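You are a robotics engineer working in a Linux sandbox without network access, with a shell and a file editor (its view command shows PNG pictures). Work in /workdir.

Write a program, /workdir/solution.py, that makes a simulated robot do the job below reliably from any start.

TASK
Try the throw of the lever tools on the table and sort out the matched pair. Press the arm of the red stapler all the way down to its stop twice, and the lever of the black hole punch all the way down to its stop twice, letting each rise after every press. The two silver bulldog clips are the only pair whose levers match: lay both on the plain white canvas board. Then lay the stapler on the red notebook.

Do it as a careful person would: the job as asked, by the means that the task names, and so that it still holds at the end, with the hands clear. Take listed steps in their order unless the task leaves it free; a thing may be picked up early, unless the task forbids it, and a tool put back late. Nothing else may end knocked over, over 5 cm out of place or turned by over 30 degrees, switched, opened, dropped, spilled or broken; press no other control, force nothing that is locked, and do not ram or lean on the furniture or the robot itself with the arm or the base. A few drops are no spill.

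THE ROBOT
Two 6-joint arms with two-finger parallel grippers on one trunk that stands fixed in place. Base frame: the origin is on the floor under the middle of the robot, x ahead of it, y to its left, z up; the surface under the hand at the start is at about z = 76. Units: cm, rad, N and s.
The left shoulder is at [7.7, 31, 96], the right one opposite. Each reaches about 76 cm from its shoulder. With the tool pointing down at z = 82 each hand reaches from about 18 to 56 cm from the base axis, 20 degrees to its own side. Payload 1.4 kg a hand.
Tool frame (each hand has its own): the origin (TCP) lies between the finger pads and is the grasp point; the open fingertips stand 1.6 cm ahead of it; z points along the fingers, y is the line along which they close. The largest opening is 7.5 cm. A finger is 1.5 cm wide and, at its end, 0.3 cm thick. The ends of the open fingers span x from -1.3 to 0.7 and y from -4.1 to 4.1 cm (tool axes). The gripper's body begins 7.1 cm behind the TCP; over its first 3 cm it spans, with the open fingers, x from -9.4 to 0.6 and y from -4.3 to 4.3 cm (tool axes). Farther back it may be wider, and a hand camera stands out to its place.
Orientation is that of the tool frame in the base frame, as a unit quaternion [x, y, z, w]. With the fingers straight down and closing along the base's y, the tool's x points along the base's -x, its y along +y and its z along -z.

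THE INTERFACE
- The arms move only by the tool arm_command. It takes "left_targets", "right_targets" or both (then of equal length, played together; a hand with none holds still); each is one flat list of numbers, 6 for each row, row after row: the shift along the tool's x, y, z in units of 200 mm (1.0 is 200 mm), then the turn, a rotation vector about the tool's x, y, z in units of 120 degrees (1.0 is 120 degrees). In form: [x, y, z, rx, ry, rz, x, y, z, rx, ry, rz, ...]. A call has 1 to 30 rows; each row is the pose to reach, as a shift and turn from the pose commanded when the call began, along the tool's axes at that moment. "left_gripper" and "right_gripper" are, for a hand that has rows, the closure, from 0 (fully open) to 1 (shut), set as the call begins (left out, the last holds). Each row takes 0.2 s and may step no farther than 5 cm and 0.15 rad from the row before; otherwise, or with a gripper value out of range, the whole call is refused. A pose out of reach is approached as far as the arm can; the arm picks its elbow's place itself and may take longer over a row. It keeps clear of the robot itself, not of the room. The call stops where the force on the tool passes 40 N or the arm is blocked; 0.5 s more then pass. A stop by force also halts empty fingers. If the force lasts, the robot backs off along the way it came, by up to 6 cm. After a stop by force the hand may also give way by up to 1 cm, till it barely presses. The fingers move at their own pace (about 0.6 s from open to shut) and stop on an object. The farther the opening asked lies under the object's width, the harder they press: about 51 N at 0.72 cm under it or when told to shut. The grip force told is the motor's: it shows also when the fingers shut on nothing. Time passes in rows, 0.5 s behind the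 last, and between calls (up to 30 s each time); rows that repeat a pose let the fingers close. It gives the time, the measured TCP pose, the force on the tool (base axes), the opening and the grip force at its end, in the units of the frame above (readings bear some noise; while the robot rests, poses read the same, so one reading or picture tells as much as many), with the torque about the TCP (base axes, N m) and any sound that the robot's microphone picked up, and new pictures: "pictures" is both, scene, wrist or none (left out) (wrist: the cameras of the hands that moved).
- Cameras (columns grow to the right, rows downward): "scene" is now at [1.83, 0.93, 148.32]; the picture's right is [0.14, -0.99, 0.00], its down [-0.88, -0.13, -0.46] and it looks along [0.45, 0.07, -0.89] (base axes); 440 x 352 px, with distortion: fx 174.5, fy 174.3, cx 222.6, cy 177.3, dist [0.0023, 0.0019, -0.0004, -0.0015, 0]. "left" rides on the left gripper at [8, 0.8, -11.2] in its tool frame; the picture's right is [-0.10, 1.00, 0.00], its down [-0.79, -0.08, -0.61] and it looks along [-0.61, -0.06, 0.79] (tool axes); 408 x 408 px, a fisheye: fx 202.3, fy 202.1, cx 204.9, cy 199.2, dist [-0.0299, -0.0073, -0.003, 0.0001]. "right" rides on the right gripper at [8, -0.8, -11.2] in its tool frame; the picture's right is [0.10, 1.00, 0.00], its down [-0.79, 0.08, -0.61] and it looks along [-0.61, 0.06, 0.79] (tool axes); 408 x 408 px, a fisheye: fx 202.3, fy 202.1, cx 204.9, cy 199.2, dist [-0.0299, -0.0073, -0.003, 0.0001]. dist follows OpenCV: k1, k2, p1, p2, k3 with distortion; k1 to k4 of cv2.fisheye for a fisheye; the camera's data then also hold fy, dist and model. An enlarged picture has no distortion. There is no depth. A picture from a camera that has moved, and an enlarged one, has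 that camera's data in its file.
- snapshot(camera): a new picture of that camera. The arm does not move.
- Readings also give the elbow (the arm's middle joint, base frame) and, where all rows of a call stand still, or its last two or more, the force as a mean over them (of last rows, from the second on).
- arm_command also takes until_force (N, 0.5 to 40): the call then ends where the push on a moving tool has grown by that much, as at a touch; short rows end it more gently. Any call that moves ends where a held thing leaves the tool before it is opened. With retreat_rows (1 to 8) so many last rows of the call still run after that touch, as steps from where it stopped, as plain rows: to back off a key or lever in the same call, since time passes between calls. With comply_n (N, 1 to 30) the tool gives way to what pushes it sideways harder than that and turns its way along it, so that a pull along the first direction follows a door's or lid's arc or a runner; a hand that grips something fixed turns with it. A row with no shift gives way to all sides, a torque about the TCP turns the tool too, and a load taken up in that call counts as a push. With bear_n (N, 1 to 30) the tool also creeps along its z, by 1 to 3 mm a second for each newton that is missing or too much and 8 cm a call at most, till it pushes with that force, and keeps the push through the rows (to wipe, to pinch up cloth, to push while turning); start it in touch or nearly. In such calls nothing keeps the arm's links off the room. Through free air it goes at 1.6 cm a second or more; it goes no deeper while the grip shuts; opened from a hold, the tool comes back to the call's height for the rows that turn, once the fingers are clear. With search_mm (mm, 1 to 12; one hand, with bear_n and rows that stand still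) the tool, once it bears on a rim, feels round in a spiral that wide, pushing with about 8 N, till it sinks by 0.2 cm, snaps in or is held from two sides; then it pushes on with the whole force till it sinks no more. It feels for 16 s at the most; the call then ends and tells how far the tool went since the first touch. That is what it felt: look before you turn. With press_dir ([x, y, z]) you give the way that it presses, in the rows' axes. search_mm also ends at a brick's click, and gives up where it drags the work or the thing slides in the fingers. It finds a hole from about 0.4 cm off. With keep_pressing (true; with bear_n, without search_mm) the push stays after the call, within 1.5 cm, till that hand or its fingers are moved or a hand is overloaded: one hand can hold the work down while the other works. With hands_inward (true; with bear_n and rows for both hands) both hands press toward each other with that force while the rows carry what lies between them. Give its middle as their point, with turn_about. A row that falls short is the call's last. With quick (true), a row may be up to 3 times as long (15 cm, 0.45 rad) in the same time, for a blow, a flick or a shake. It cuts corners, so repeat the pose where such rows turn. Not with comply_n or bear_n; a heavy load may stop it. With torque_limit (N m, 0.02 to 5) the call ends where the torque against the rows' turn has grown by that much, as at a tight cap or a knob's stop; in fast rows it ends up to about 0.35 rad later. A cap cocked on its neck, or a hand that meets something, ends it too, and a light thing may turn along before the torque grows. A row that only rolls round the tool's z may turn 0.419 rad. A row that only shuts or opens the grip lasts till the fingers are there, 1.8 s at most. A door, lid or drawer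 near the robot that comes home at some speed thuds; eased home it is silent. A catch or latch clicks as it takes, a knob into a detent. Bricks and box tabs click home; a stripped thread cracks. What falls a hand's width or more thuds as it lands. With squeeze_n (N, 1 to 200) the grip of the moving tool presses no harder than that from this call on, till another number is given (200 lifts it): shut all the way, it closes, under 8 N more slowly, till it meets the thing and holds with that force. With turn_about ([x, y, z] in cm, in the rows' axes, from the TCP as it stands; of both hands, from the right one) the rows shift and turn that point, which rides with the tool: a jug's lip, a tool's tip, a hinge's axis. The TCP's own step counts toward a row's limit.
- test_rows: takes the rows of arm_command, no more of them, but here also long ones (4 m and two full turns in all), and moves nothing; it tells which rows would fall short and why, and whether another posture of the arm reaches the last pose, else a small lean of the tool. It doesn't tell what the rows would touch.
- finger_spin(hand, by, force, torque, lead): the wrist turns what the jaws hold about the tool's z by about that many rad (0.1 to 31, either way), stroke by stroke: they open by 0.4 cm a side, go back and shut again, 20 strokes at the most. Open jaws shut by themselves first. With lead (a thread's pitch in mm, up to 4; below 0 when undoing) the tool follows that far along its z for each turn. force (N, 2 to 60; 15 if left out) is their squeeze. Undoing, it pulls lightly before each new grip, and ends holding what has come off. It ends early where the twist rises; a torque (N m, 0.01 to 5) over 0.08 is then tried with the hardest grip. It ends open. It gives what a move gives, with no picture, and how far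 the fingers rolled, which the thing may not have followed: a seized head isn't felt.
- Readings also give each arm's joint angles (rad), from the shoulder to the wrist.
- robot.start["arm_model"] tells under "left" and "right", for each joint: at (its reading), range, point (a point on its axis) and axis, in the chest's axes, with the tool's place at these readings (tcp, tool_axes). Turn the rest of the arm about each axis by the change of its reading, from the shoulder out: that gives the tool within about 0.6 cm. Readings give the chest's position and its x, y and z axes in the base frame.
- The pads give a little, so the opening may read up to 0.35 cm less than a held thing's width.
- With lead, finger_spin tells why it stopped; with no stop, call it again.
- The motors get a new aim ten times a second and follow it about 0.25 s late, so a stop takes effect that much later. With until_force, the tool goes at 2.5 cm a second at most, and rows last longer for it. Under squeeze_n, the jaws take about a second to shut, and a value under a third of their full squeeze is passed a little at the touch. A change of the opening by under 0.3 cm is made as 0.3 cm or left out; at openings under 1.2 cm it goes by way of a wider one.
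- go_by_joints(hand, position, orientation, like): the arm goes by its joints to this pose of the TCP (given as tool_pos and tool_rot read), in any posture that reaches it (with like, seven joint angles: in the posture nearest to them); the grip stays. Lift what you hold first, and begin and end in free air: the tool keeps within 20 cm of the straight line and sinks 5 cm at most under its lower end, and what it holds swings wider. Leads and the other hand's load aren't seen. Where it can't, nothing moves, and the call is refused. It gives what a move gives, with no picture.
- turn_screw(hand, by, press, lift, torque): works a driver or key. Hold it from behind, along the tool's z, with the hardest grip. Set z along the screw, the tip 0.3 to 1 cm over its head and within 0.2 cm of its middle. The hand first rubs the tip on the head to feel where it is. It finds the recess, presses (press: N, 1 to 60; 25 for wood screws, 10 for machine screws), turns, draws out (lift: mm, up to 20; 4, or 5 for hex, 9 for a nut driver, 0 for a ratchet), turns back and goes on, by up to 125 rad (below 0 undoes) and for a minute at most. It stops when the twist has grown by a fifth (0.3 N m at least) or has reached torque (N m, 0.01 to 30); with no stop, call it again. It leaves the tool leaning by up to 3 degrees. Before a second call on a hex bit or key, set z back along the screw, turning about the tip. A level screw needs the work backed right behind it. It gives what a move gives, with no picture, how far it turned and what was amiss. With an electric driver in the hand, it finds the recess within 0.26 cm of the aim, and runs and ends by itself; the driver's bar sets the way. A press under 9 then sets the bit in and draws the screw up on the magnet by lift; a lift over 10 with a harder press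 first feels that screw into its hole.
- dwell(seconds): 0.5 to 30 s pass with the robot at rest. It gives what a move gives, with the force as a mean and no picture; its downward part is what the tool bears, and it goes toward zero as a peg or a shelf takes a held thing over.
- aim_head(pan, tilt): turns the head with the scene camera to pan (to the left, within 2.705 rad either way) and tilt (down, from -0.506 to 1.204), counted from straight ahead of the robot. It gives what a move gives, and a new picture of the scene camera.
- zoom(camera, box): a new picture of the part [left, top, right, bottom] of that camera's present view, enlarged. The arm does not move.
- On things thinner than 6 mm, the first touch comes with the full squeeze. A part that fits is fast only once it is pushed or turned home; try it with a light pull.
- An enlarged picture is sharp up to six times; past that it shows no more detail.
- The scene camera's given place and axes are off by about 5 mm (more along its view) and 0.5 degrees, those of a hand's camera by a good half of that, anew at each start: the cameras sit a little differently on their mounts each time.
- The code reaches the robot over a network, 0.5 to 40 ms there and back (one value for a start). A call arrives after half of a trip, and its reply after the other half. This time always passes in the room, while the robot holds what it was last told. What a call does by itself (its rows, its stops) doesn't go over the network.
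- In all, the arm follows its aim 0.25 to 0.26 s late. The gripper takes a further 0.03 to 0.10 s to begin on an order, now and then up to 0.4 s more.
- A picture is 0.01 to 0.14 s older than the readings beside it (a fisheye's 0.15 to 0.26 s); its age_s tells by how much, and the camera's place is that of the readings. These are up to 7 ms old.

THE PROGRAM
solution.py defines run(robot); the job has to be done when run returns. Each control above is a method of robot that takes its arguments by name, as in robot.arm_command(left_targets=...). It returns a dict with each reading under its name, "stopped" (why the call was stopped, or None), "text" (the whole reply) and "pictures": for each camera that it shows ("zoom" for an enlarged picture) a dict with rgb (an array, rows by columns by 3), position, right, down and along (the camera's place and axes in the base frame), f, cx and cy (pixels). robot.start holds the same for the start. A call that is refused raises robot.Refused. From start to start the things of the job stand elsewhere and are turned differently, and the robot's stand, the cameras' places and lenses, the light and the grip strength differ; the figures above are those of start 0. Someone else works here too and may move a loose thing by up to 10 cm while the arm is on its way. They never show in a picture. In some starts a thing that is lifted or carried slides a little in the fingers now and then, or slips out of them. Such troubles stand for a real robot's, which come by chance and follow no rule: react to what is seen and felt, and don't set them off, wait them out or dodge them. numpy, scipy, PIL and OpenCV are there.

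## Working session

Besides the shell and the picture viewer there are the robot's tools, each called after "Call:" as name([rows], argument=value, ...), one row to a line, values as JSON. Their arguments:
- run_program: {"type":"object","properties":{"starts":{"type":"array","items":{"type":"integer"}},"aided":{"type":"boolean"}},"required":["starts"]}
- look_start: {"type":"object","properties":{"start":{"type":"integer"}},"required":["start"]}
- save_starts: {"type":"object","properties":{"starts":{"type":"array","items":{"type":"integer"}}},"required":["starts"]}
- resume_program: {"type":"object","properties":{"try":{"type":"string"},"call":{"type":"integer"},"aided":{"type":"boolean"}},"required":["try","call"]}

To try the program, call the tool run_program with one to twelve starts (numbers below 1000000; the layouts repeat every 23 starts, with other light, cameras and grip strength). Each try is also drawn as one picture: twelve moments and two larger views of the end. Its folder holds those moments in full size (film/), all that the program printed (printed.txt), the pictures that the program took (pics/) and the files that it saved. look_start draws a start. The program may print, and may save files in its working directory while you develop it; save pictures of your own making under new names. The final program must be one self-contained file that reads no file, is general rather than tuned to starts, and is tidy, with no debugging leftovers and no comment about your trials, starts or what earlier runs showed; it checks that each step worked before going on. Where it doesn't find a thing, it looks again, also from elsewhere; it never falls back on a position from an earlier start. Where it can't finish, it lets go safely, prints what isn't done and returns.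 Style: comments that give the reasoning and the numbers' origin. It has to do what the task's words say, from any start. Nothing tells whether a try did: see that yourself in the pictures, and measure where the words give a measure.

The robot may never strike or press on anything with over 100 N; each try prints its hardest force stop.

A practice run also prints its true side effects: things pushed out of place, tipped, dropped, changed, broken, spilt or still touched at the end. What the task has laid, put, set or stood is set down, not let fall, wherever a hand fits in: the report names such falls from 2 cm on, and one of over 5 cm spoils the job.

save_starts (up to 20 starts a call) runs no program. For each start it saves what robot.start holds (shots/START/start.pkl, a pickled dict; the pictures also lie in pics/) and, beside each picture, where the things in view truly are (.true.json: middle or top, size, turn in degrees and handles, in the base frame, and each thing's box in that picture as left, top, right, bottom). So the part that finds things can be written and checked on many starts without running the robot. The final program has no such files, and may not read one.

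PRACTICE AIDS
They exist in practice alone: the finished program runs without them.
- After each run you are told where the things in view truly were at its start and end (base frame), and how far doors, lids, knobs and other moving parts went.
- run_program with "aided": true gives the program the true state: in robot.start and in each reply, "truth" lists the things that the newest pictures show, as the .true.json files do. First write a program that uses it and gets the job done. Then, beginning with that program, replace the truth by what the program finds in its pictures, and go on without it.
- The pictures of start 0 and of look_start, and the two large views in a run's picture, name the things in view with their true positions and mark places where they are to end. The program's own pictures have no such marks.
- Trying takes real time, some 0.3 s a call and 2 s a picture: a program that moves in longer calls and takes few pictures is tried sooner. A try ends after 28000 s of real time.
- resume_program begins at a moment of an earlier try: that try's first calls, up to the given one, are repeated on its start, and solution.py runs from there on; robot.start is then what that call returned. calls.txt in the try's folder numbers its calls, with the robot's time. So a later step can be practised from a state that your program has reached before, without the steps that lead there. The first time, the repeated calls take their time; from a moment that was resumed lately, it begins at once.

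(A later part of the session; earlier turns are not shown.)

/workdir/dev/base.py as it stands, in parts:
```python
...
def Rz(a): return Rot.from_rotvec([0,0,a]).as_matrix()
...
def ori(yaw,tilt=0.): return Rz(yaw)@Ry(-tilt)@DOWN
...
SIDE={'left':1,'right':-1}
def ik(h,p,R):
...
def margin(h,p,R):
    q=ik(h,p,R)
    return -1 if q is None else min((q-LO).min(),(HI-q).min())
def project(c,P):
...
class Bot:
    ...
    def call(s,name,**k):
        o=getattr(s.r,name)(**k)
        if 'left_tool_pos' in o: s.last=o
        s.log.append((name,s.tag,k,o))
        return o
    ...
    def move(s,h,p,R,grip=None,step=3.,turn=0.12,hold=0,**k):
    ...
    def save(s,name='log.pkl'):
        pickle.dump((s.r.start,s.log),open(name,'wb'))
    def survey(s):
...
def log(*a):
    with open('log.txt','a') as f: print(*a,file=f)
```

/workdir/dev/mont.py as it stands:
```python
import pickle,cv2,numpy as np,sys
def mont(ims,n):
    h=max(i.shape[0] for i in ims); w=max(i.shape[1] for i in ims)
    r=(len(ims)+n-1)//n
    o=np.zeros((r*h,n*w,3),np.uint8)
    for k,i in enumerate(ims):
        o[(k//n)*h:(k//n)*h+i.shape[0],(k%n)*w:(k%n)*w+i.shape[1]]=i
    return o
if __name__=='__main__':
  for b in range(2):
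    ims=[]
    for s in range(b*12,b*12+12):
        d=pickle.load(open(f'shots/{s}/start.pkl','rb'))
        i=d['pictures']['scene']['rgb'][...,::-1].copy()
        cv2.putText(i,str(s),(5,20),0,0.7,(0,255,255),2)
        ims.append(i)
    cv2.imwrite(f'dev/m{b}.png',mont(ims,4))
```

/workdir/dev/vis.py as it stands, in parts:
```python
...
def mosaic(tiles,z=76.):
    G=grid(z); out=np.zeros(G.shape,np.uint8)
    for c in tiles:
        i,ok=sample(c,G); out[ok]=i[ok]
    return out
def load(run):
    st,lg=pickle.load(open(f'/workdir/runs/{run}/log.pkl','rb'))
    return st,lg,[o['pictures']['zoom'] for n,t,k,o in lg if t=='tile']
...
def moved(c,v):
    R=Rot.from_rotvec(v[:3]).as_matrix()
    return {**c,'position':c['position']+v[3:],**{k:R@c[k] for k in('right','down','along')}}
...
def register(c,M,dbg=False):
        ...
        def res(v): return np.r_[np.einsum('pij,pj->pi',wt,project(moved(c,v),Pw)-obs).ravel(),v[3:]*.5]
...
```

```bash
cd /workdir; cat dev/base.py > solution.py; cat >> solution.py <<'E'
def zoom_at(b,cam,c,P,half):
    u,v=project(c,P); h,w=c['rgb'].shape[:2]
    hx,hy=half,half*h/w
    u=np.clip(u,hx,w-hx); v=np.clip(v,hy,h-hy)
    return b.call('zoom',camera=cam,box=[int(u-hx),int(v-hy),int(u+hx),int(v+hy)])
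def run(robot):
    b=Bot(robot)
    c=b.survey()
    b.tag='far'
    for y in(60,0,-60): zoom_at(b,'scene',c,[80,y,76],62)
    def view(h,name,P,yaw,tilt,dist,half):
        R=ori(yaw,tilt); d=np.array([np.cos(yaw),np.sin(yaw),0])
        p=np.array(P)-d*dist; p[2]=88
        if margin(h,p,R)<0.02: print('skip',name,yaw); return
        b.tag='wrist'; b.move(h,p+[0,0,3],R)
        o=b.move(h,p,R,hold=2,pictures='wrist')
        b.tag=name; zoom_at(b,h,o['pictures'][h],P,half); b.tag='wrist'; b.move(h,p+[0,0,3],R)
    S=[46.8,19.4,78.5]
    for yaw,tilt,dist in((33,.6,4),(-57,.6,8),(-100,.6,4),(-57,0,-2)): view('left','stapler',S,np.radians(yaw),tilt,dist,80)
    C=[30.1,-1.4,77]
    for yaw,tilt,dist in((-70,.5,0),(-160+180,.0,-4),(-160,.5,0)): view('left','clip',C,np.radians(yaw),tilt,dist,40)
    b.move('left',[25,48,102],ori(0.5))
    Q=[48,-23,79]
    for yaw,tilt,dist in((0,.6,8),(90,.6,8),(-90,.6,8)): view('right','punch',Q,np.radians(yaw),tilt,dist,80)
    C=[29.8,-21.5,77]
    for yaw,tilt,dist in((14,.6,0),(104,.6,0),(-76,.6,0)): view('right','clip',C,np.radians(yaw),tilt,dist,40)
    b.tag='hand'
    b.move('right',[38,0,100],ori(1.57,0.7)); b.move('right',[40,5,105],ori(1.57,1.2))
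    zoom_at(b,'scene',c,[40,-2,108],65)
    b.move('right',[45,-5,105],ori(0.3,1.2))
    zoom_at(b,'scene',c,[38,-7,108],65)
    b.move('right',[45,0,105],Rot.from_rotvec([0,0,0]).as_matrix()@ori(0.6,1.2)@Rz(1.5))
    zoom_at(b,'scene',c,[38,-4,108],65)
    b.save()
E
```

```text
(no output)
```

Call:
run_program(starts=[23], aided=true)

```text
start 23: the program ran to its end; ended at 71 s after 66 calls; force stops 0; side effects: none; picture: runs/007_start23/film.png
truly, at the start (base frame, cm): stapler arm middle [46.7, 19.5, 80.1], turned to -0.0 degrees (shut 0.0, open 9.0); hole punch lever middle [46.9, -23.0, 81.8], turned to -0.0 degrees (shut 0.0, open 16.0); bulldog clip middle [30.1, -1.4, 76.8], turned -70.0 degrees; white canvas board middle [39.5, 2.0, 76.1], turned -175.0 degrees; bulldog clip middle [29.8, -21.5, 76.8], turned 104.0 degrees; stapler middle [46.8, 19.4, 77.6], turned 123.0 degrees; spare journal middle [64.1, -6.4, 76.7], turned 85.0 degrees; clip lever middle [29.5, -20.3, 77.3], turned to -31.0 degrees (shut -31.0, open 30.0); clip lever middle [30.5, -2.5, 77.3], turned to -31.0 degrees (shut -31.0, open 30.0); hole punch middle [48.0, -23.0, 78.0], turned -90.0 degrees
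truly, at the end (base frame, cm): stapler arm middle [46.7, 19.5, 80.1], turned to -0.0 degrees (shut 0.0, open 9.0); hole punch lever middle [46.9, -23.0, 81.8], turned to -0.0 degrees (shut 0.0, open 16.0); bulldog clip middle [30.1, -1.4, 76.8], turned -70.0 degrees; white canvas board middle [39.5, 2.0, 76.1], turned -175.0 degrees; bulldog clip middle [29.8, -21.5, 76.8], turned 104.0 degrees; stapler middle [46.8, 19.4, 77.6], turned 123.0 degrees; spare journal middle [64.1, -6.4, 76.7], turned 85.0 degrees; clip lever middle [30.5, -2.5, 77.3], turned to -31.0 degrees (shut -31.0, open 30.0); clip lever middle [29.5, -20.3, 77.3], turned to -31.0 degrees (shut -31.0, open 30.0); hole punch middle [48.0, -23.0, 78.0], turned -90.0 degrees; wide flat brush middle [64.7, -29.1, 76.7], turned 0.0 degrees; wide flat brush bristles middle [76.2, -29.2, 76.6], turned to 0.1 degrees (shut -45.0, open 45.0)
truly, parts that move: stapler arm turns from 0 (shut) to 9 (open) degrees: -0 at the start, -0 to -0 on the way, -0 at the end; hole punch lever turns from 0 (shut) to 16 (open) degrees: -0 at the start, -0 to -0 on the way, -0 at the end; clip lever turns from -31 (shut) to 30 (open) degrees: -31 at the start, -31 to -31 on the way, -31 at the end; clip lever turns from -31 (shut) to 30 (open) degrees: -31 at the start, -31 to -31 on the way, -31 at the end; clip lever turns from -31 (shut) to 30 (open) degrees: -31 at the start, -31 to -31 on the way, -31 at the end; wide flat brush bristles turns from -45 (shut) to 45 (open) degrees: 0.1 at the start, 0.1 to 0.1 on the way, 0.1 at the end
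skip punch -1.5707963267948966
```

```bash
cd /workdir/dev; cat > t.py <<'E'
from vis import *
from mont import mont
st,lg,T=load('007_start23')
cv2.imwrite('a.png',mont([o['pictures']['zoom']['rgb'][...,::-1] for n,t,k,o in lg if t in('far','hand') and n=='zoom'],3))
cv2.imwrite('b.png',mont([o['pictures']['zoom']['rgb'][...,::-1] for n,t,k,o in lg if t in('stapler','clip','punch') and n=='zoom'],4))
E
python3 t.py
```

```text
(no output)
```

View /workdir/dev/a.png

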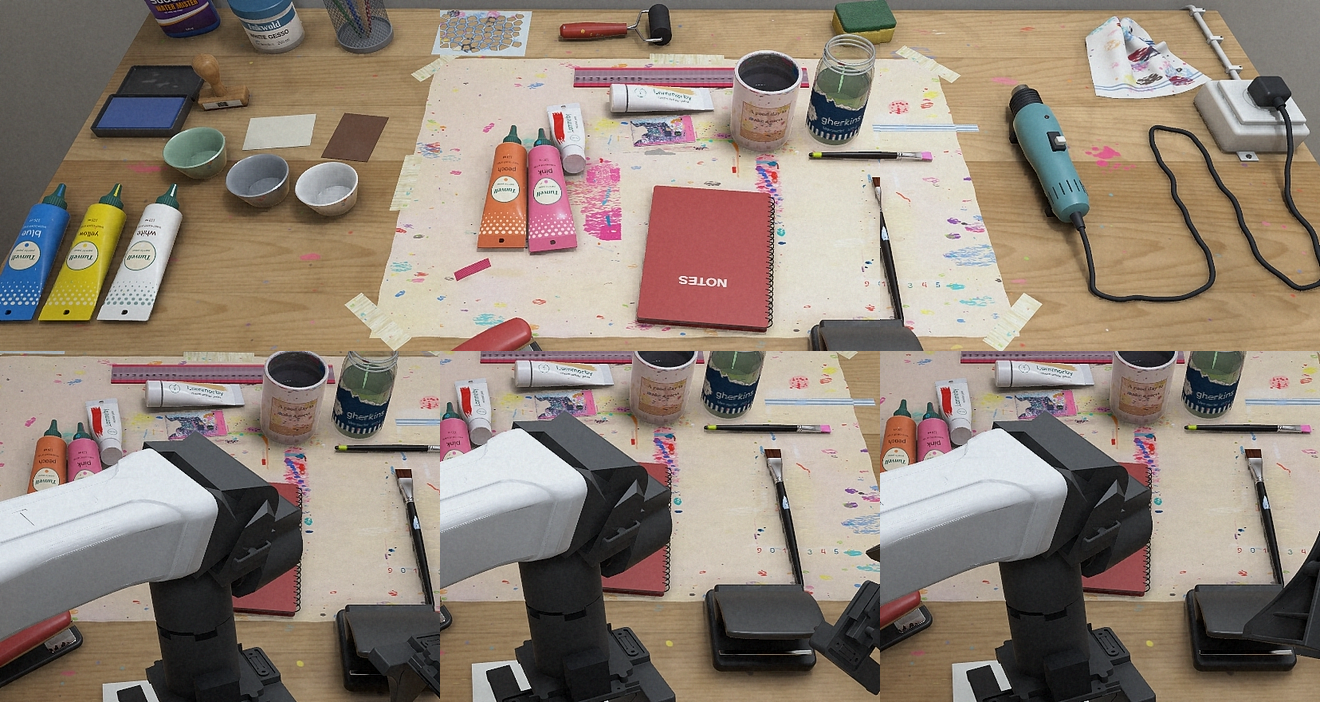

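View /workdir/dev/b.png

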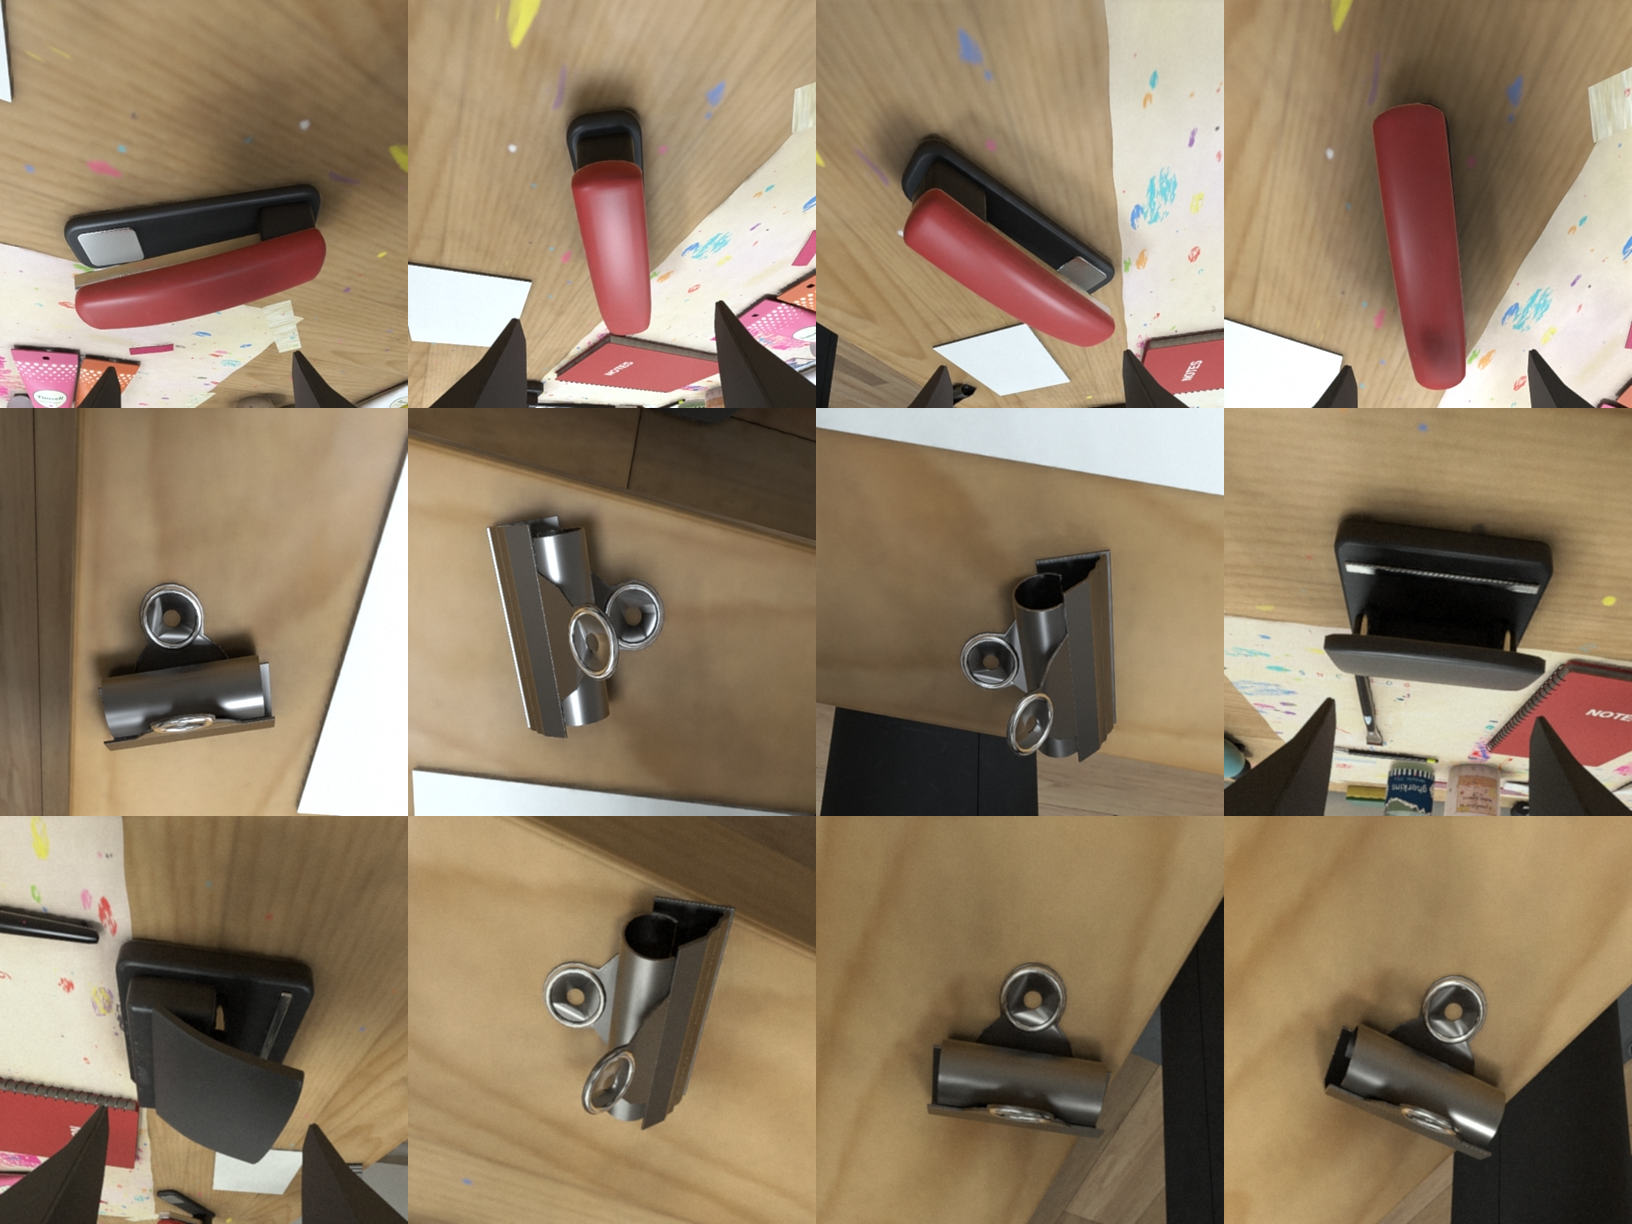

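```bash
cd /workdir; sed -n 18,30p runs/007_start23/log.txt | cut -c1-260; echo; tail -4 runs/007_start23/log.txt | cut -c1-260; cd dev; python3 - <<'E'
from vis import *
st,lg,T=load('007_start23')
seen=set()
for n,t,k,o in lg:
    for l in o['text'].split('\n'):
        key=l.split(':')[0]
        if key not in seen and key not in st: seen.add(key); print(l[:300])
E
```

```text
t30.9 left [3.371e+01 2.000e-02 9.119e+01] err [-0.15  0.05  0.19] [ 0.2 -0.4 -0.3] F[-4.5, 4.6, -1.3] w7.51 None 
t32.0 left [33.89 -0.14 88.43] err [ 0.03 -0.11  0.43] [ 0.  -0.7 -0.3] F[0.6, -0.4, 1.2] w7.51 None 
t32.8 left [3.369e+01 8.000e-02 9.052e+01] err [-0.17  0.11 -0.48] [ 0.9  0.3 -0.3] F[-1.0, 1.5, -2.8] w7.51 None 
t38.7 left [30.17 -1.26 91.15] err [0.07 0.14 0.15] [-0.2  0.   0.5] F[-6.3, 6.3, -1.8] w7.51 None 
t39.8 left [30.28 -1.52 88.51] err [ 0.18 -0.12  0.51] [-0.6 -0.2  0.5] F[0.9, 1.1, 1.6] w7.51 None 
t40.5 left [30.07 -1.27 90.52] err [-0.03  0.13 -0.48] [0.5 0.9 0.5] F[1.5, -1.4, -2.1] w7.51 None 
t41.2 left [30.16 -1.1  90.75] err [  5.16 -49.1  -11.25] [ 39.1  17.2 165.2] F[0.9, -0.3, -1.1] w7.51 None 
t43.9 right [ 40.06 -22.96  91.42] err [0.06 0.04 0.42] [ 0.3 -0.2  0.2] F[-3.1, -0.8, 1.9] w7.51 None 
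t45.0 right [ 40.04 -22.9   88.3 ] err [0.04 0.1  0.3 ] [0.2 0.1 0.2] F[0.2, -0.5, 1.9] w7.51 None 
t45.8 right [ 39.81 -22.99  90.46] err [-0.19  0.01 -0.54] [0.  0.9 0.3] F[3.6, 1.5, -1.0] w7.51 None 
t49.1 right [ 47.93 -30.94  91.3 ] err [-0.07  0.06  0.3 ] [-0.2 -0.4  0.1] F[3.2, 0.5, 1.4] w7.51 None 
t50.2 right [ 48.05 -30.97  88.49] err [0.05 0.03 0.49] [-0.3 -0.6  0.2] F[-1.4, 0.9, 0.4] w7.51 None 
t51.0 right [ 47.84 -30.93  90.53] err [-0.16  0.07 -0.47] [-0.1  0.7  0.1] F[-1.7, 0.6, -1.8] w7.51 None 

t64.6 right [ 29.58 -21.28  90.85] err [ -8.42 -21.28  -9.15] [-5.5 -1.1 31.5] F[0.4, -0.4, -1.5] w7.51 None 
t65.3 right [ 29.48 -20.76  91.45] err [-10.52 -25.76 -13.55] [-31.8  -8.6  30.8] F[-3.3, -0.5, -1.7] w7.51 None 
t68.1 right [ 38.32 -25.13  96.86] err [ -6.68 -20.13  -8.14] [-31.1  -8.3  31.1] F[2.3, -1.5, 1.4] w7.51 None 
t71.0 right [ 35.94 -21.5   93.95] err [ -9.06 -21.5  -11.05] [-32.3  -8.6  30.9] F[-3.6, 1.8, -0.6] w7.51 None 
right joints allow a turn about the tool's z of: [2.443, -1.92]
left joints allow a turn about the tool's z of: [1.92, -2.443]
2.93 times; it has an f, cx and cy of its own
2.95 times; it has an f, cx and cy of its own
3.72 times; it has an f, cx and cy of its own
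3.71 times; it has an f, cx and cy of its own
3.55 times; it has an f, cx and cy of its own
3.54 times; it has an f, cx and cy of its own
left_mean force: [0.18, 0.52, 2.08]
right_mean force: [-2.13, 2.0, -1.95]
1.73 times; it has an f, cx and cy of its own
1.91 times; it has an f, cx and cy of its own
1.72 times; it has an f, cx and cy of its own
3.24 times; it has an f, cx and cy of its own
3.62 times; it has an f, cx and cy of its own
3.36 times; it has an f, cx and cy of its own
left hand out of reach, approached as far as the arm can: row 1 (row 1: joint 6 at its end (1 is at the shoulder); short by 1.6 cm and 0.087 rad)
1.94 times; it has an f, cx and cy of its own
3.16 times; it has an f, cx and cy of its own
right hand out of reach, approached as far as the arm can: row 4 (row 4: joint 6 at its end (1 is at the shoulder); short by 0.2 cm and 0.157 rad)
3.37 times; it has an f, cx and cy of its own
```

```bash
cd /workdir/dev; cat > t.py <<'E'
from vis import *
import os
if not os.path.exists('regs.pkl'):
  D={}
  for r in('006_start2','006_start7','006_start18','007_start23'):
    st,lg,T=load(r); M=mosaic(T)
    for n,t,k,o in lg:
        if t=='wrist' and o.get('pictures'):
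            (h,c),=o['pictures'].items()
            v,*q=register(c,M); p=np.array(o[h+'_tool_pos'])
            tcp=c['position']+v[3:]+Rot.from_rotvec(v[:3]).apply(p-c['position'])
            D.setdefault((r,h),[]).append((p,Rot.from_quat(o[h+'_tool_rot']).as_matrix(),np.r_[tcp-p,v[:3]],q))
  pickle.dump(D,open('regs.pkl','wb'))
D=pickle.load(open('regs.pkl','rb'))
def basis(h,p,R):
    q=ik(h,p,R); az=q[0]; er=np.array([np.cos(az),np.sin(az),0]); et=np.array([-er[1],er[0],0]); ez=np.array([0,0,1.])
    O=np.array([6,30*SIDE[h],96.]); S=O+2*er; E=S+26.4*(np.sin(q[1])*er+np.cos(q[1])*ez)
    a4=q[1]+q[2]+q[3]; W=p-4.43*R[:,0]-16.64*R[:,2]; K=W-7.38*(np.sin(a4)*er+np.cos(a4)*ez)
    J=[(O,ez),(S,et),(E,et),(K,et),(W,np.cos(a4)*er-np.sin(a4)*ez),(W,R[:,2])]
    B=[np.r_[np.cross(a,p-o),a] for o,a in J]
    B+=[np.r_[R[:,i],0,0,0] for i in range(3)]+[np.r_[0,0,0,R[:,i]] for i in range(3)]
    B+=[np.r_[e,0,0,0] for e in np.eye(3)]+[np.r_[np.cross(e,p-[45,0,76]),e] for e in np.eye(3)]
    return np.array(B).T
pri=np.r_[.02,.02,.02,.04,.04,.04,[.7]*3,[.03]*3,[.8]*3,[.01]*3]
sig=np.r_[[.15]*3,[.005]*3]
np.set_printoptions(suppress=True,linewidth=200)
for (r,h),L in D.items():
    B=np.array([basis(h,p,R) for p,R,e,q in L]); Y=np.array([e for p,R,e,q in L])
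    def fit(ix):
        A=(B[ix]/sig[:,None]).reshape(-1,len(pri))*pri; y=(Y[ix]/sig).ravel()
        return pri*np.linalg.solve(A.T@A+np.eye(len(pri)),A.T@y)
    w=fit(np.arange(len(L))); res=Y-B@w
    w3=fit(np.arange(4)); r3=Y-B@w3
    print(r,h,'all: pos',np.abs(res[:,:3]).max(0).round(2),'deg',np.degrees(np.abs(res[:,3:]).max(0)).round(1),'| first4: pos',np.abs(r3[:,:3]).max(0).round(2),'deg',np.degrees(np.abs(r3[:,3:]).max(0)).round(1))
    print('     q',np.degrees(w[:6]).round(1),'toolp',w[6:9].round(1),'toolr',np.degrees(w[9:12]).round(1),'basep',w[12:15].round(1),'baser',np.degrees(w[15:]).round(1))
E
python3 t.py
```

```text
006_start2 left all: pos [0.1  0.13 0.26] deg [0.5 0.3 0.3] | first4: pos [0.34 0.3  0.37] deg [1.1 0.5 0.6]
     q [-0.4  0.1  0.2 -3.  -2.1  2.2] toolp [-0.2  0.2 -0. ] toolr [0.2 0.1 1.2] basep [-0.2 -0.6  0.4] baser [0.1 0.3 0.2]
006_start2 right all: pos [0.14 0.16 0.13] deg [0.4 0.6 0.2] | first4: pos [0.22 0.26 0.34] deg [0.5 0.7 0.3]
     q [-0.3  0.3  0.3 -2.9  0.9  1.5] toolp [-0.   0.1 -0.5] toolr [-0.5 -0.5  0.8] basep [-0.1 -0.5  0.6] baser [-0.2 -0.4  0.1]
006_start7 left all: pos [0.2  0.48 0.29] deg [0.7 0.3 0.2] | first4: pos [0.43 0.74 0.42] deg [1.6 1.3 0.6]
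     q [ 1.8 -0.4 -0.6 -0.6  5.1  1.8] toolp [ 0.2 -0.1 -0. ] toolr [0.1 0.2 1. ] basep [ 0.2  0.3 -0.9] baser [ 0.6 -0.2  0.3]
006_start7 right all: pos [0.34 0.35 0.44] deg [0.6 0.8 0.2] | first4: pos [0.53 0.6  0.62] deg [0.4 1.2 0.3]
     q [-0.3  0.6 -1.   3.9  2.2  2.7] toolp [-0.   0.1 -0.1] toolr [-0.1  0.   1.5] basep [ 1.9  0.4 -0.6] baser [-0.1 -0.3  0.3]
006_start18 left all: pos [0.17 0.22 0.11] deg [0.4 0.7 0.4] | first4: pos [0.38 0.27 0.24] deg [0.8 1.1 0.5]
     q [ 0.1 -0.1  1.1 -1.3  0.9 -1. ] toolp [ 0.5 -0.3 -0.4] toolr [ 0.3  0.  -0.4] basep [0.1 0.5 0.5] baser [ 0.5 -0.2 -0.2]
006_start18 right all: pos [0.28 0.17 0.12] deg [0.4 0.7 0.3] | first4: pos [0.48 0.39 0.32] deg [0.6 0.8 0.4]
     q [-0.8 -0.1  1.   1.1 -0.8 -0.1] toolp [ 0.3  0.1 -0.2] toolr [ 0.   0.3 -0.1] basep [ 0.6 -0.1  0.3] baser [-0.2 -0.1 -0. ]
007_start23 left all: pos [0.18 0.16 0.12] deg [0.3 0.3 0.3] | first4: pos [0.34 0.14 0.29] deg [0.7 0.6 0.5]
     q [ 0.6  0.4  0.3  0.3 -0.7  0.9] toolp [ 0.1  0.3 -0.4] toolr [ 0.2 -0.   0.4] basep [1.4 0.3 0.4] baser [ 0.5 -0.5 -0.4]
007_start23 right all: pos [0.21 0.09 0.1 ] deg [0.5 0.6 0.3] | first4: pos [0.19 0.08 0.07] deg [0.5 1.  0.2]
     q [ 0.8  0.  -0.1 -1.3  2.5  0.1] toolp [-0.1 -0.1 -0.2] toolr [-0.   0.4  0.1] basep [0.7 0.7 0.3] baser [-0.  -0.4  0.1]
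```

```bash
cd /workdir/dev; cat > shapes.py <<'E'
from vis import *
def slab(profile,half):
    return np.array([(x,s*half,z) for x,z in profile for s in(-1,1)],float)
def box(x0,x1,half,z0,z1): return slab([(x0,z0),(x1,z0),(x1,z1),(x0,z1)],half)
def rounded(x0,x1,half,z0,z1,r): return np.r_[box(x0+r,x1-r,half,z0,z1),box(x0,x1,half-r,z0,z1)]
A=np.linspace(0,2*np.pi,12,endpoint=False)
def ring(x,z,r,slope): return np.c_[x-r*np.cos(A)*np.cos(slope),r*np.sin(A),z+r*np.cos(A)*np.sin(slope)]
def make(kind,p):
    if kind=='clip':
        return [('dark',slab([(2.2,0),(p[0],0),(p[1],p[2])],2.55)),('dark',slab(np.c_[p[3]+p[5]*np.cos(A),p[4]+p[5]*np.sin(A)],2.45)),
         ('dark',ring(p[6],.2,p[7],0)),('dark',np.r_[slab([(p[0],.1)],1.7),slab([(p[6],.1)],.3)]),
         ('dark',ring(p[8],p[9],p[7],p[10])),('dark',np.r_[slab([(p[1],p[2])],1.7),slab([(p[8],p[9])],.3)])]
    if kind=='stapler':
        return [('dark',rounded(-7.5,7.5,1.9,0,p[0],.5)),('dark',box(p[1],p[2],1.4,0,3)),
          ('red',np.r_[slab([(p[3],p[4]),(p[5],p[6])],p[7]),slab([(p[3]-.3,p[8]),(0,p[9]),(-4,p[10]),(p[5]+.3,p[11])],p[12]),slab([(0,p[13]),(-4,p[14])],p[7])])]
    if kind=='punch':
        return [('dark',rounded(-5.25,5.25,5.75,0,p[0],.5)),('dark',box(p[1],p[2],p[3],0,3.9)),
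          ('dark',np.r_[slab([(p[4],p[5])],p[6]),slab([(p[7],p[8]),(p[9],p[10]),(p[9],p[10]-p[12])],p[11])])]
P0={'clip':[.5,1.1,1.7,.4,.85,.72,-1.35,.87,.3,3.0,1.0],'stapler':[1.0,4,7,7.2,2.6,-7.2,4.6,1.75,3.8,5.1,5.6,5.6,1.1,4.5,5.0],'punch':[1.8,0,4.6,4.8,4.2,4.2,5,0,6.2,-5,7.4,5.3,.6]}
def place(pts,pose): return pts@Rz(pose[2]).T+[pose[0],pose[1],76]
def draw(c,parts,pose,ss=1):
    h,w=c['rgb'].shape[:2]; o=np.zeros((h,w,3),np.uint8)
    for lab,pts in parts:
        hull=cv2.convexHull(np.rint(project(c,place(pts,pose))*16).astype(np.int32))
        cv2.fillConvexPoly(o,hull,(255,0,0) if lab=='red' else (0,255,0),cv2.LINE_AA,4)
    return o
def views():
    import os
    if os.path.exists('views.pkl'): return pickle.load(open('views.pkl','rb'))
    st,lg,T=load('007_start23'); M=mosaic(T); V=[]
    for i,(n,t,k,o) in enumerate(lg):
        if t in('stapler','clip','punch') and n=='zoom':
            (h,c),=lg[i-1][3]['pictures'].items(); v,*q=register(c,M)
            V.append((t,h,moved(o['pictures']['zoom'],v)))
    V+=[('stapler','s',T[1]),('punch','s',T[0]),('clip','sl',T[0]),('clip','sr',T[0])]
    pickle.dump(V,open('views.pkl','wb')); return V
E
cat > t.py <<'E'
from shapes import *
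from mont import mont
from scipy.optimize import minimize
V=views()
TR={('stapler',0):[46.8,19.4,np.radians(123)],('punch',0):[48,-23,0],('clip',0):[30.1,-1.4,np.radians(-70)],('clip',1):[29.8,-21.5,np.radians(104)]}
def key(t,h): return (t,int(t=='clip' and h in('right','sr')))
def grad(c):
    l=np.log(cv2.GaussianBlur(c['rgb'].astype(np.float32),(0,0),1.2)+30)
    return cv2.Sobel(l,-1,1,0)/8,cv2.Sobel(l,-1,0,1)/8
def feats(c):
    f=cv2.GaussianBlur(c['rgb'].astype(np.float32),(0,0),.7)+8; l=np.log(f)
    red=np.clip((l[...,0]-l[...,1]-.35)/.25,0,1)*np.clip((f[...,0]-70)/20,0,1)
    dark=np.maximum(np.clip((100-f[...,0])/25,0,1),np.clip((.3-(l[...,0]-l[...,2]))/.15,0,1)*(f[...,0]<185))*(1-red)
    return np.dstack([red,dark])
out=[]
for kind in P0:
    vs=[(key(t,h),c,feats(c)) for t,h,c in V if t==kind]; ks=sorted({k for k,_,_ in vs}); n=len(P0[kind])
    x0=np.r_[P0[kind],np.zeros(3*len(ks))]
    def pose(x,k): i=n+3*ks.index(k); return np.array(TR[k])+x[i:i+3]*[1,1,.1]
    def cost(x):
        parts=make(kind,x[:n]); e=0
        for k,c,F in vs:
            D=draw(c,parts,pose(x,k))[...,:2]/255.
            if kind!='stapler': D=D[...,1:];F=F[...,1:]
            sc=(np.linalg.norm(c['position']-[*TR[k][:2],78])/c['f'])**2
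            e+=(D*(1-2*F)).sum()*sc
        return e+.3*((x-x0)[:n]**2).sum()
    x=x0.copy()
    for idx,steps in((range(n,len(x)),(.4,.2,.1)),(range(len(x)),(.3,.15,.07))):
      for st in steps:
        b=cost(x)
        for it in range(4):
            ch=False
            for i in idx:
                for s in(st,-st):
                    y=x.copy(); y[i]+=s; e=cost(y)
                    if e<b: x,b,ch=y,e,True; break
            if not ch: break
    print(kind,x[:n].round(2).tolist(),x[n:].round(2))
    for k,c,F in vs:
        im=c['rgb'][...,::-1].copy()
        for lab,pts in make(kind,x[:n]): cv2.polylines(im,[cv2.convexHull(np.rint(project(c,place(pts,pose(x,k)))).astype(np.int32))],True,(0,255,0),1)
        if c['rgb'].shape[0]==408: out.append(im)
cv2.imwrite('a.png',mont(out,4))
E
time python3 t.py
```

```text
clip [0.2, 1.39, 1.41, 0.77, 0.7, 0.72, -0.98, 0.87, 0.0, 2.85, 0.99] [ 1.03  0.95 -0.38  1.3   0.13 -0.27]
stapler [0.4, 4.0, 6.47, 7.05, 3.2, -6.9, 5.13, 1.75, 4.1, 5.55, 5.67, 5.67, 1.4, 4.8, 4.98] [1.3 1.  0. ]
punch [1.5, -0.01, 4.22, 5.17, 3.83, 3.84, 4.83, -0.23, 6.2, -4.78, 7.47, 5.23, 0.74] [1.5  0.4  0.03]
real	0m16.703s
user	0m15.672s
sys	0m0.711s
```

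View /workdir/dev/a.png

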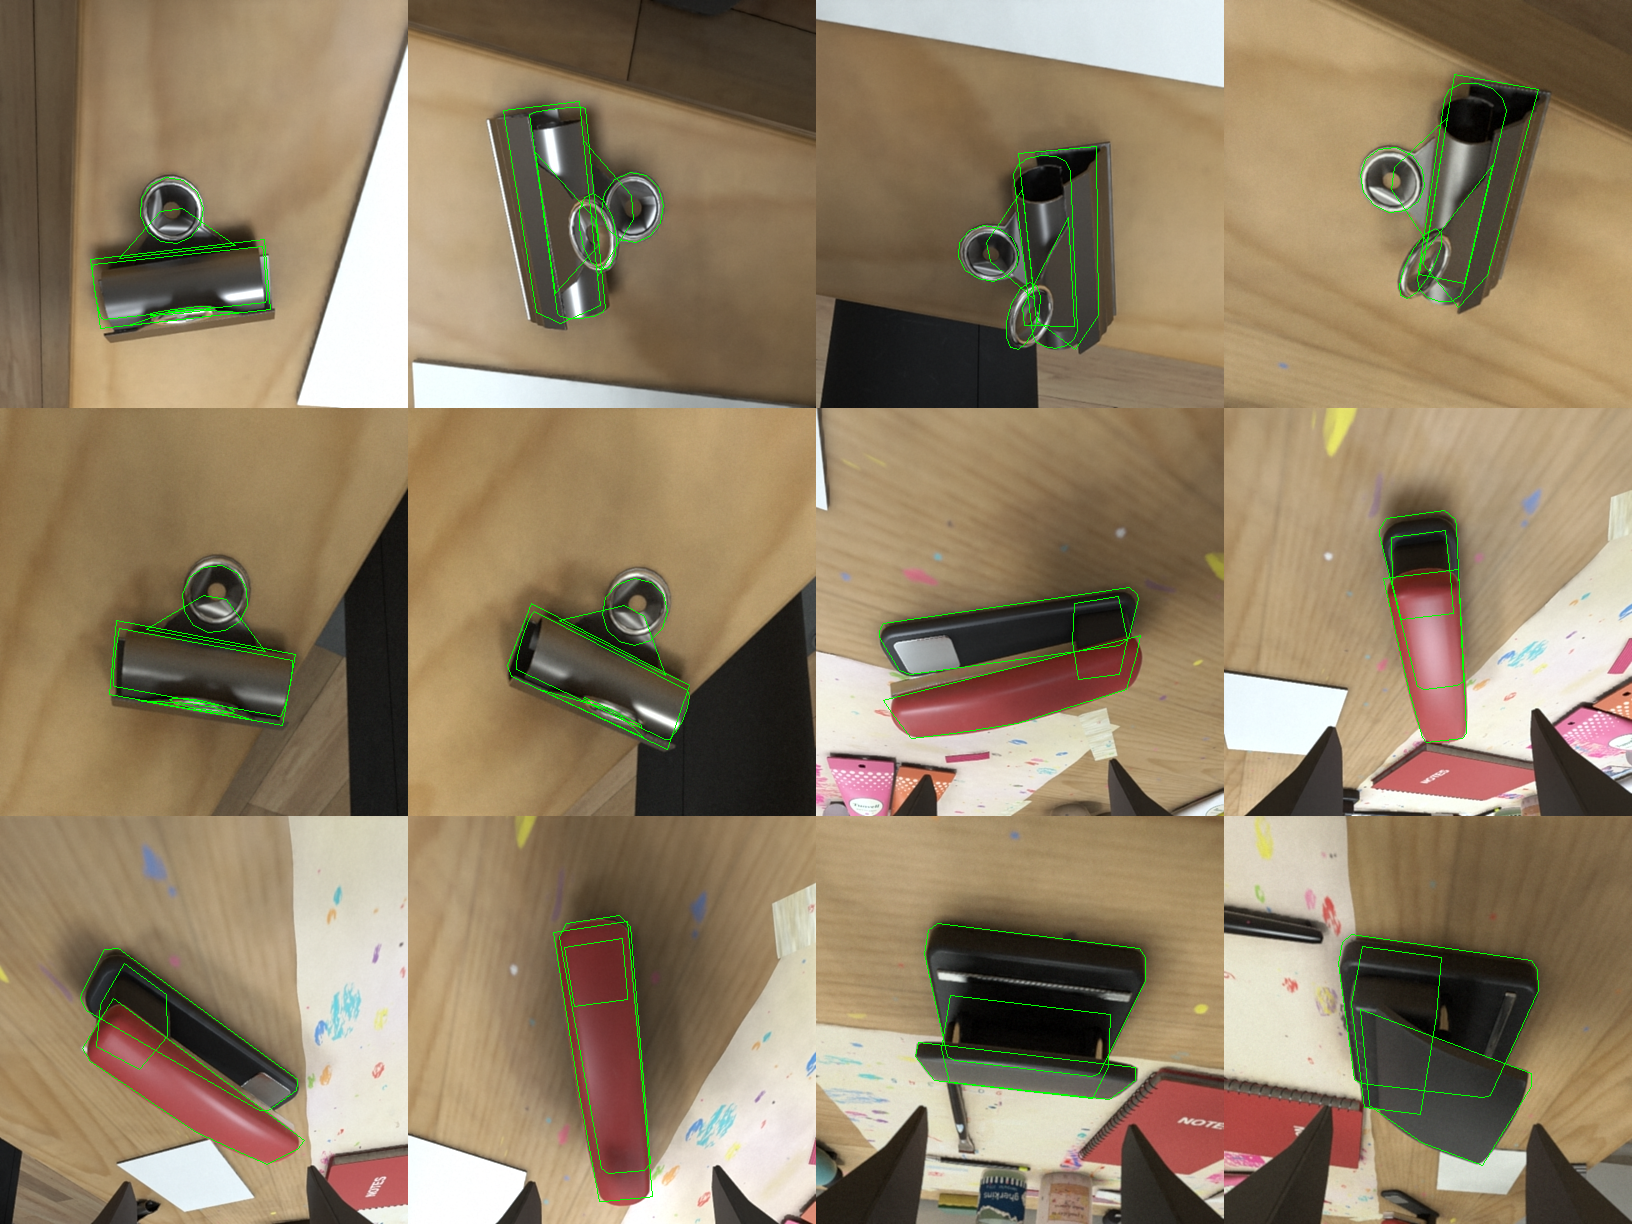

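```bash
cd /workdir/dev; python3 - <<'E'
s=open('t.py').read()
s=s.replace("for kind in P0:","for kind in ['clip']:").replace("c,feats(c)) for","c,grad(c)) for")
a=s.index("            D=draw(c"); b=s.index("        return e+")
s=s[:a]+"""            D=cv2.GaussianBlur(draw(c,parts,pose(x,k))[...,1].astype(np.float32)/255,(0,0),1)
            dx,dy=cv2.Sobel(D,-1,1,0)/8,cv2.Sobel(D,-1,0,1)/8; m=np.hypot(dx,dy); on=m>.02
            g=np.abs(F[0][on]*(dx/(m+1e-6))[on][:,None]+F[1][on]*(dy/(m+1e-6))[on][:,None]).max(1)
            e-=20*(m[on]*np.tanh(g/.06)).sum()/m[on].sum()
"""+s[b:]
s=s.replace("x=x0.copy()","x0[n:]=[1.2,.8,0,1.5,.4,0]; x=x0.copy()").replace("(.4,.2,.1)","(.2,.1,.05)").replace("(.3,.15,.07)","(.2,.1,.05)").replace("mont(out,4)","mont([o[60:360] for o in out],3)")
open('t2.py','w').write(s)
E
time python3 t2.py
```

```text
clip [0.3, 1.1, 1.7, 0.55, 0.55, 0.72, -1.4, 0.72, -0.2, 2.95, 0.6] [1.15 0.55 0.05 1.25 0.4  0.05]
real	0m9.813s
user	0m9.835s
sys	0m0.100s
```

View /workdir/dev/a.png

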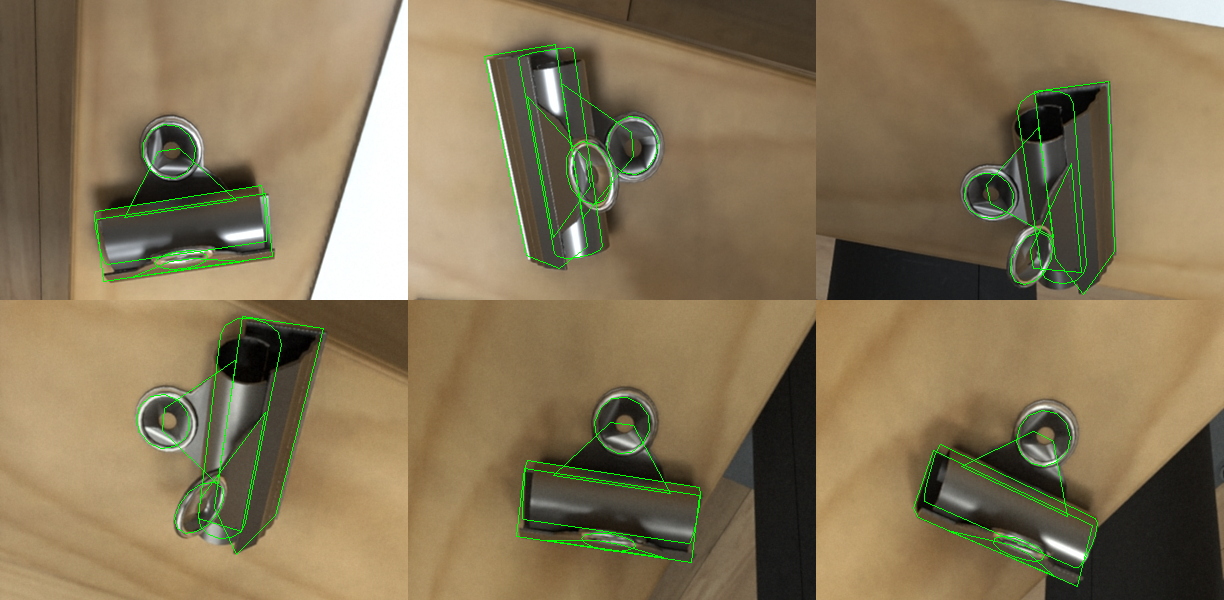

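```bash
cd /workdir; cat dev/base.py > solution.py; cat >> solution.py <<'E'
def zoom_at(b,cam,c,P,half):
    u,v=project(c,P); h,w=c['rgb'].shape[:2]
    hx,hy=half,half*h/w
    u=np.clip(u,hx,w-hx); v=np.clip(v,hy,h-hy)
    return b.call('zoom',camera=cam,box=[int(u-hx),int(v-hy),int(u+hx),int(v+hy)])
def run(robot):
    b=Bot(robot)
    c=b.survey()
    b.tag='hand'
    for p,R,g in (([45,5,95],ori(1.57,0.0),0),([52,5,100],ori(.6,1.2),0),([52,5,100],ori(.6,1.2)@Rz(1.57),0),([52,5,100],ori(.6,1.2)@Rz(-1.57),1)):
        b.move('right',p,R,grip=g,hold=3,pictures='wrist')
        zoom_at(b,'scene',c,np.array(p)-7*R[:,2],48)
    b.save()
E
```

```text
(no output)
```

Call:
run_program(starts=[5], aided=true)

```text
start 5: the program ran to its end; ended at 25 s after 15 calls; force stops 0; side effects: none; picture: runs/008_start5/film.png
truly, at the start (base frame, cm): stapler arm middle [33.2, 12.8, 80.1], turned to -0.0 degrees (shut 0.0, open 9.0); hole punch lever middle [63.6, -18.5, 81.8], turned to -0.0 degrees (shut 0.0, open 16.0); bulldog clip middle [38.2, 0.4, 76.8], turned 100.0 degrees; white canvas board middle [45.4, -12.0, 76.1], turned 130.0 degrees; bulldog clip middle [50.1, -21.9, 76.8], turned -12.0 degrees; stapler middle [33.4, 12.7, 77.6], turned 162.0 degrees; spare journal middle [71.7, 1.4, 76.7], turned 150.0 degrees; clip lever middle [38.0, 1.6, 77.3], turned to -31.0 degrees (shut -31.0, open 30.0); ribbon offcut middle [42.6, 24.4, 76.2], its own corners [[40.1, 24.3, 76.2], [44.5, 23.2, 76.2], [45.0, 24.5, 76.2], [40.7, 25.5, 76.2]], 100% lying open; large peach paint tube middle [52.8, 30.1, 77.4], turned -45.0 degrees; large pink paint tube middle [56.2, 26.1, 77.4], turned -37.0 degrees; white mixing dish middle [36.4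, 46.3, 77.7], turned -45.0 degrees; tube cap middle [62.6, 28.4, 77.9], turned 145.0 degrees; hole punch middle [64.3, -17.7, 78.0], turned -45.0 degrees
truly, at the end (base frame, cm): stapler arm middle [33.2, 12.8, 80.1], turned to -0.0 degrees (shut 0.0, open 9.0); hole punch lever middle [63.6, -18.5, 81.8], turned to -0.0 degrees (shut 0.0, open 16.0); bulldog clip middle [38.2, 0.4, 76.8], turned 100.0 degrees; white canvas board middle [45.4, -12.0, 76.1], turned 130.0 degrees; bulldog clip middle [50.1, -21.9, 76.8], turned -12.0 degrees; stapler middle [33.4, 12.7, 77.6], turned 162.0 degrees; spare journal middle [71.7, 1.4, 76.7], turned 150.0 degrees; grey mixing dish middle [31.1, 53.7, 77.7], turned -45.0 degrees; white mixing dish middle [36.4, 46.3, 77.7], turned -45.0 degrees; nozzle cap middle [21.7, 59.1, 78.2], turned -46.0 degrees; clip lever middle [51.3, -22.2, 77.3], turned to -31.0 degrees (shut -31.0, open 30.0); large white paint tube middle [15.0, 52.6, 77.3], turned -46.0 degrees; clip lever middle [38.0, 1.6, 77.3], turned to -31.0 degrees (shut -31.0, open 30.0); green mixing dish middle [27.9, 64.0, 77.7], turned -45.0 degrees; nozzle cap middle [16.8, 64.1, 78.2], turned -45.0 degrees; large yellow paint tube middle [10.2, 57.4, 77.3], turned -45.0 degrees
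truly, parts that move: stapler arm turns from 0 (shut) to 9 (open) degrees: -0 at the start, -0 to -0 on the way, -0 at the end; hole punch lever turns from 0 (shut) to 16 (open) degrees: -0 at the start, -0 to -0 on the way, -0 at the end; clip lever turns from -31 (shut) to 30 (open) degrees: -31 at the start, -31 to -31 on the way, -31 at the end; clip lever turns from -31 (shut) to 30 (open) degrees: -31 at the start, -31 to -31 on the way, -31 at the end; clip lever turns from -31 (shut) to 30 (open) degrees: -31 at the start, -31 to -31 on the way, -31 at the end
```

```bash
cd /workdir/dev; cat > t3.py <<'E'
from shapes import *
from mont import mont
st,lg,T=load('008_start5'); M=mosaic(T)
def hand(w):
    P=[]
    for s in(-1,1):
        P.append([(x,s*(w/2+y),z) for x0,x1,t,z in((-1.3,.7,.3,1.6),(-3,.8,1.2,-2.5)) for x in(x0,x1) for y in(0,t)])
        P.append([(x,s*(w/2+y),z) for x0,x1,t,z in((-3,.8,1.2,-2.5),(-7.5,.8,2.8,-6.5)) for x in(x0,x1) for y in(0,t)])
    P.append([(x,y,z) for x in(-9.4,.6) for y in(-4.3,4.3) for z in(-7.1,-10.1)])
    P.append([(8+x,y,-11.2+z) for x in(-1,3) for y in(-2.8,1.2) for z in(-3,1)])
    return [np.array(p) for p in P]
ims=[]
for n,t,k,o in lg:
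    if t!='hand' : continue
    if n!='zoom': last=o
    if not o.get('pictures'): continue
    c=list(o['pictures'].values())[0]; im=c['rgb'][...,::-1].copy(); im=(255*(im/255.)**.6).astype(np.uint8)
    p=np.array(last['right_tool_pos']); R=Rot.from_quat(last['right_tool_rot']).as_matrix()
    for H in hand(last['right_grip_width'])[:6 if n=='zoom' else 5]:
        cv2.polylines(im,[cv2.convexHull(np.rint(np.clip(project(c,H@R.T+p),-900,900)).astype(np.int32))],True,(0,255,0),1)
    ims.append(im)
cv2.imwrite('a.png',mont(ims[1::2]+[ims[0],ims[6],cv2.resize(M[...,::-1],(440,383))],4))
st,lg,T=load('005_start0')
for n,t,o in [(l[0],0,l[-1]) for l in lg][24:46:4]: print(o['right_joint angles'],o['right_ft_force'])
E
sed -i "s/st,lg,T=load('005_start0')/st,lg=pickle.load(open('..\/runs\/005_start0\/log.pkl','rb'))/" t3.py; python3 t3.py
```

```text
[-0.719, 0.134, 0.0, 1.522, 1.478, 1.573, -0.218] [-1.0, 1.5, -1.9]
[0.162, 0.696, 0.0, 1.389, 1.056, 1.567, 0.164] [-0.8, 0.1, 1.0]
[0.164, 0.705, 0.0, 1.41, 1.033, 1.569, 0.162] [1.4, 0.4, 4.1]
[0.164, 0.71, 0.0, 1.435, 1.011, 1.567, 0.162] [-0.7, 0.3, 7.9]
[0.164, 0.723, 0.0, 1.45, 0.991, 1.567, 0.162] [-2.4, 0.4, 11.9]
[0.164, 0.726, 0.0, 1.456, 0.983, 1.567, 0.162] [-2.4, -0.8, 17.8]
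```

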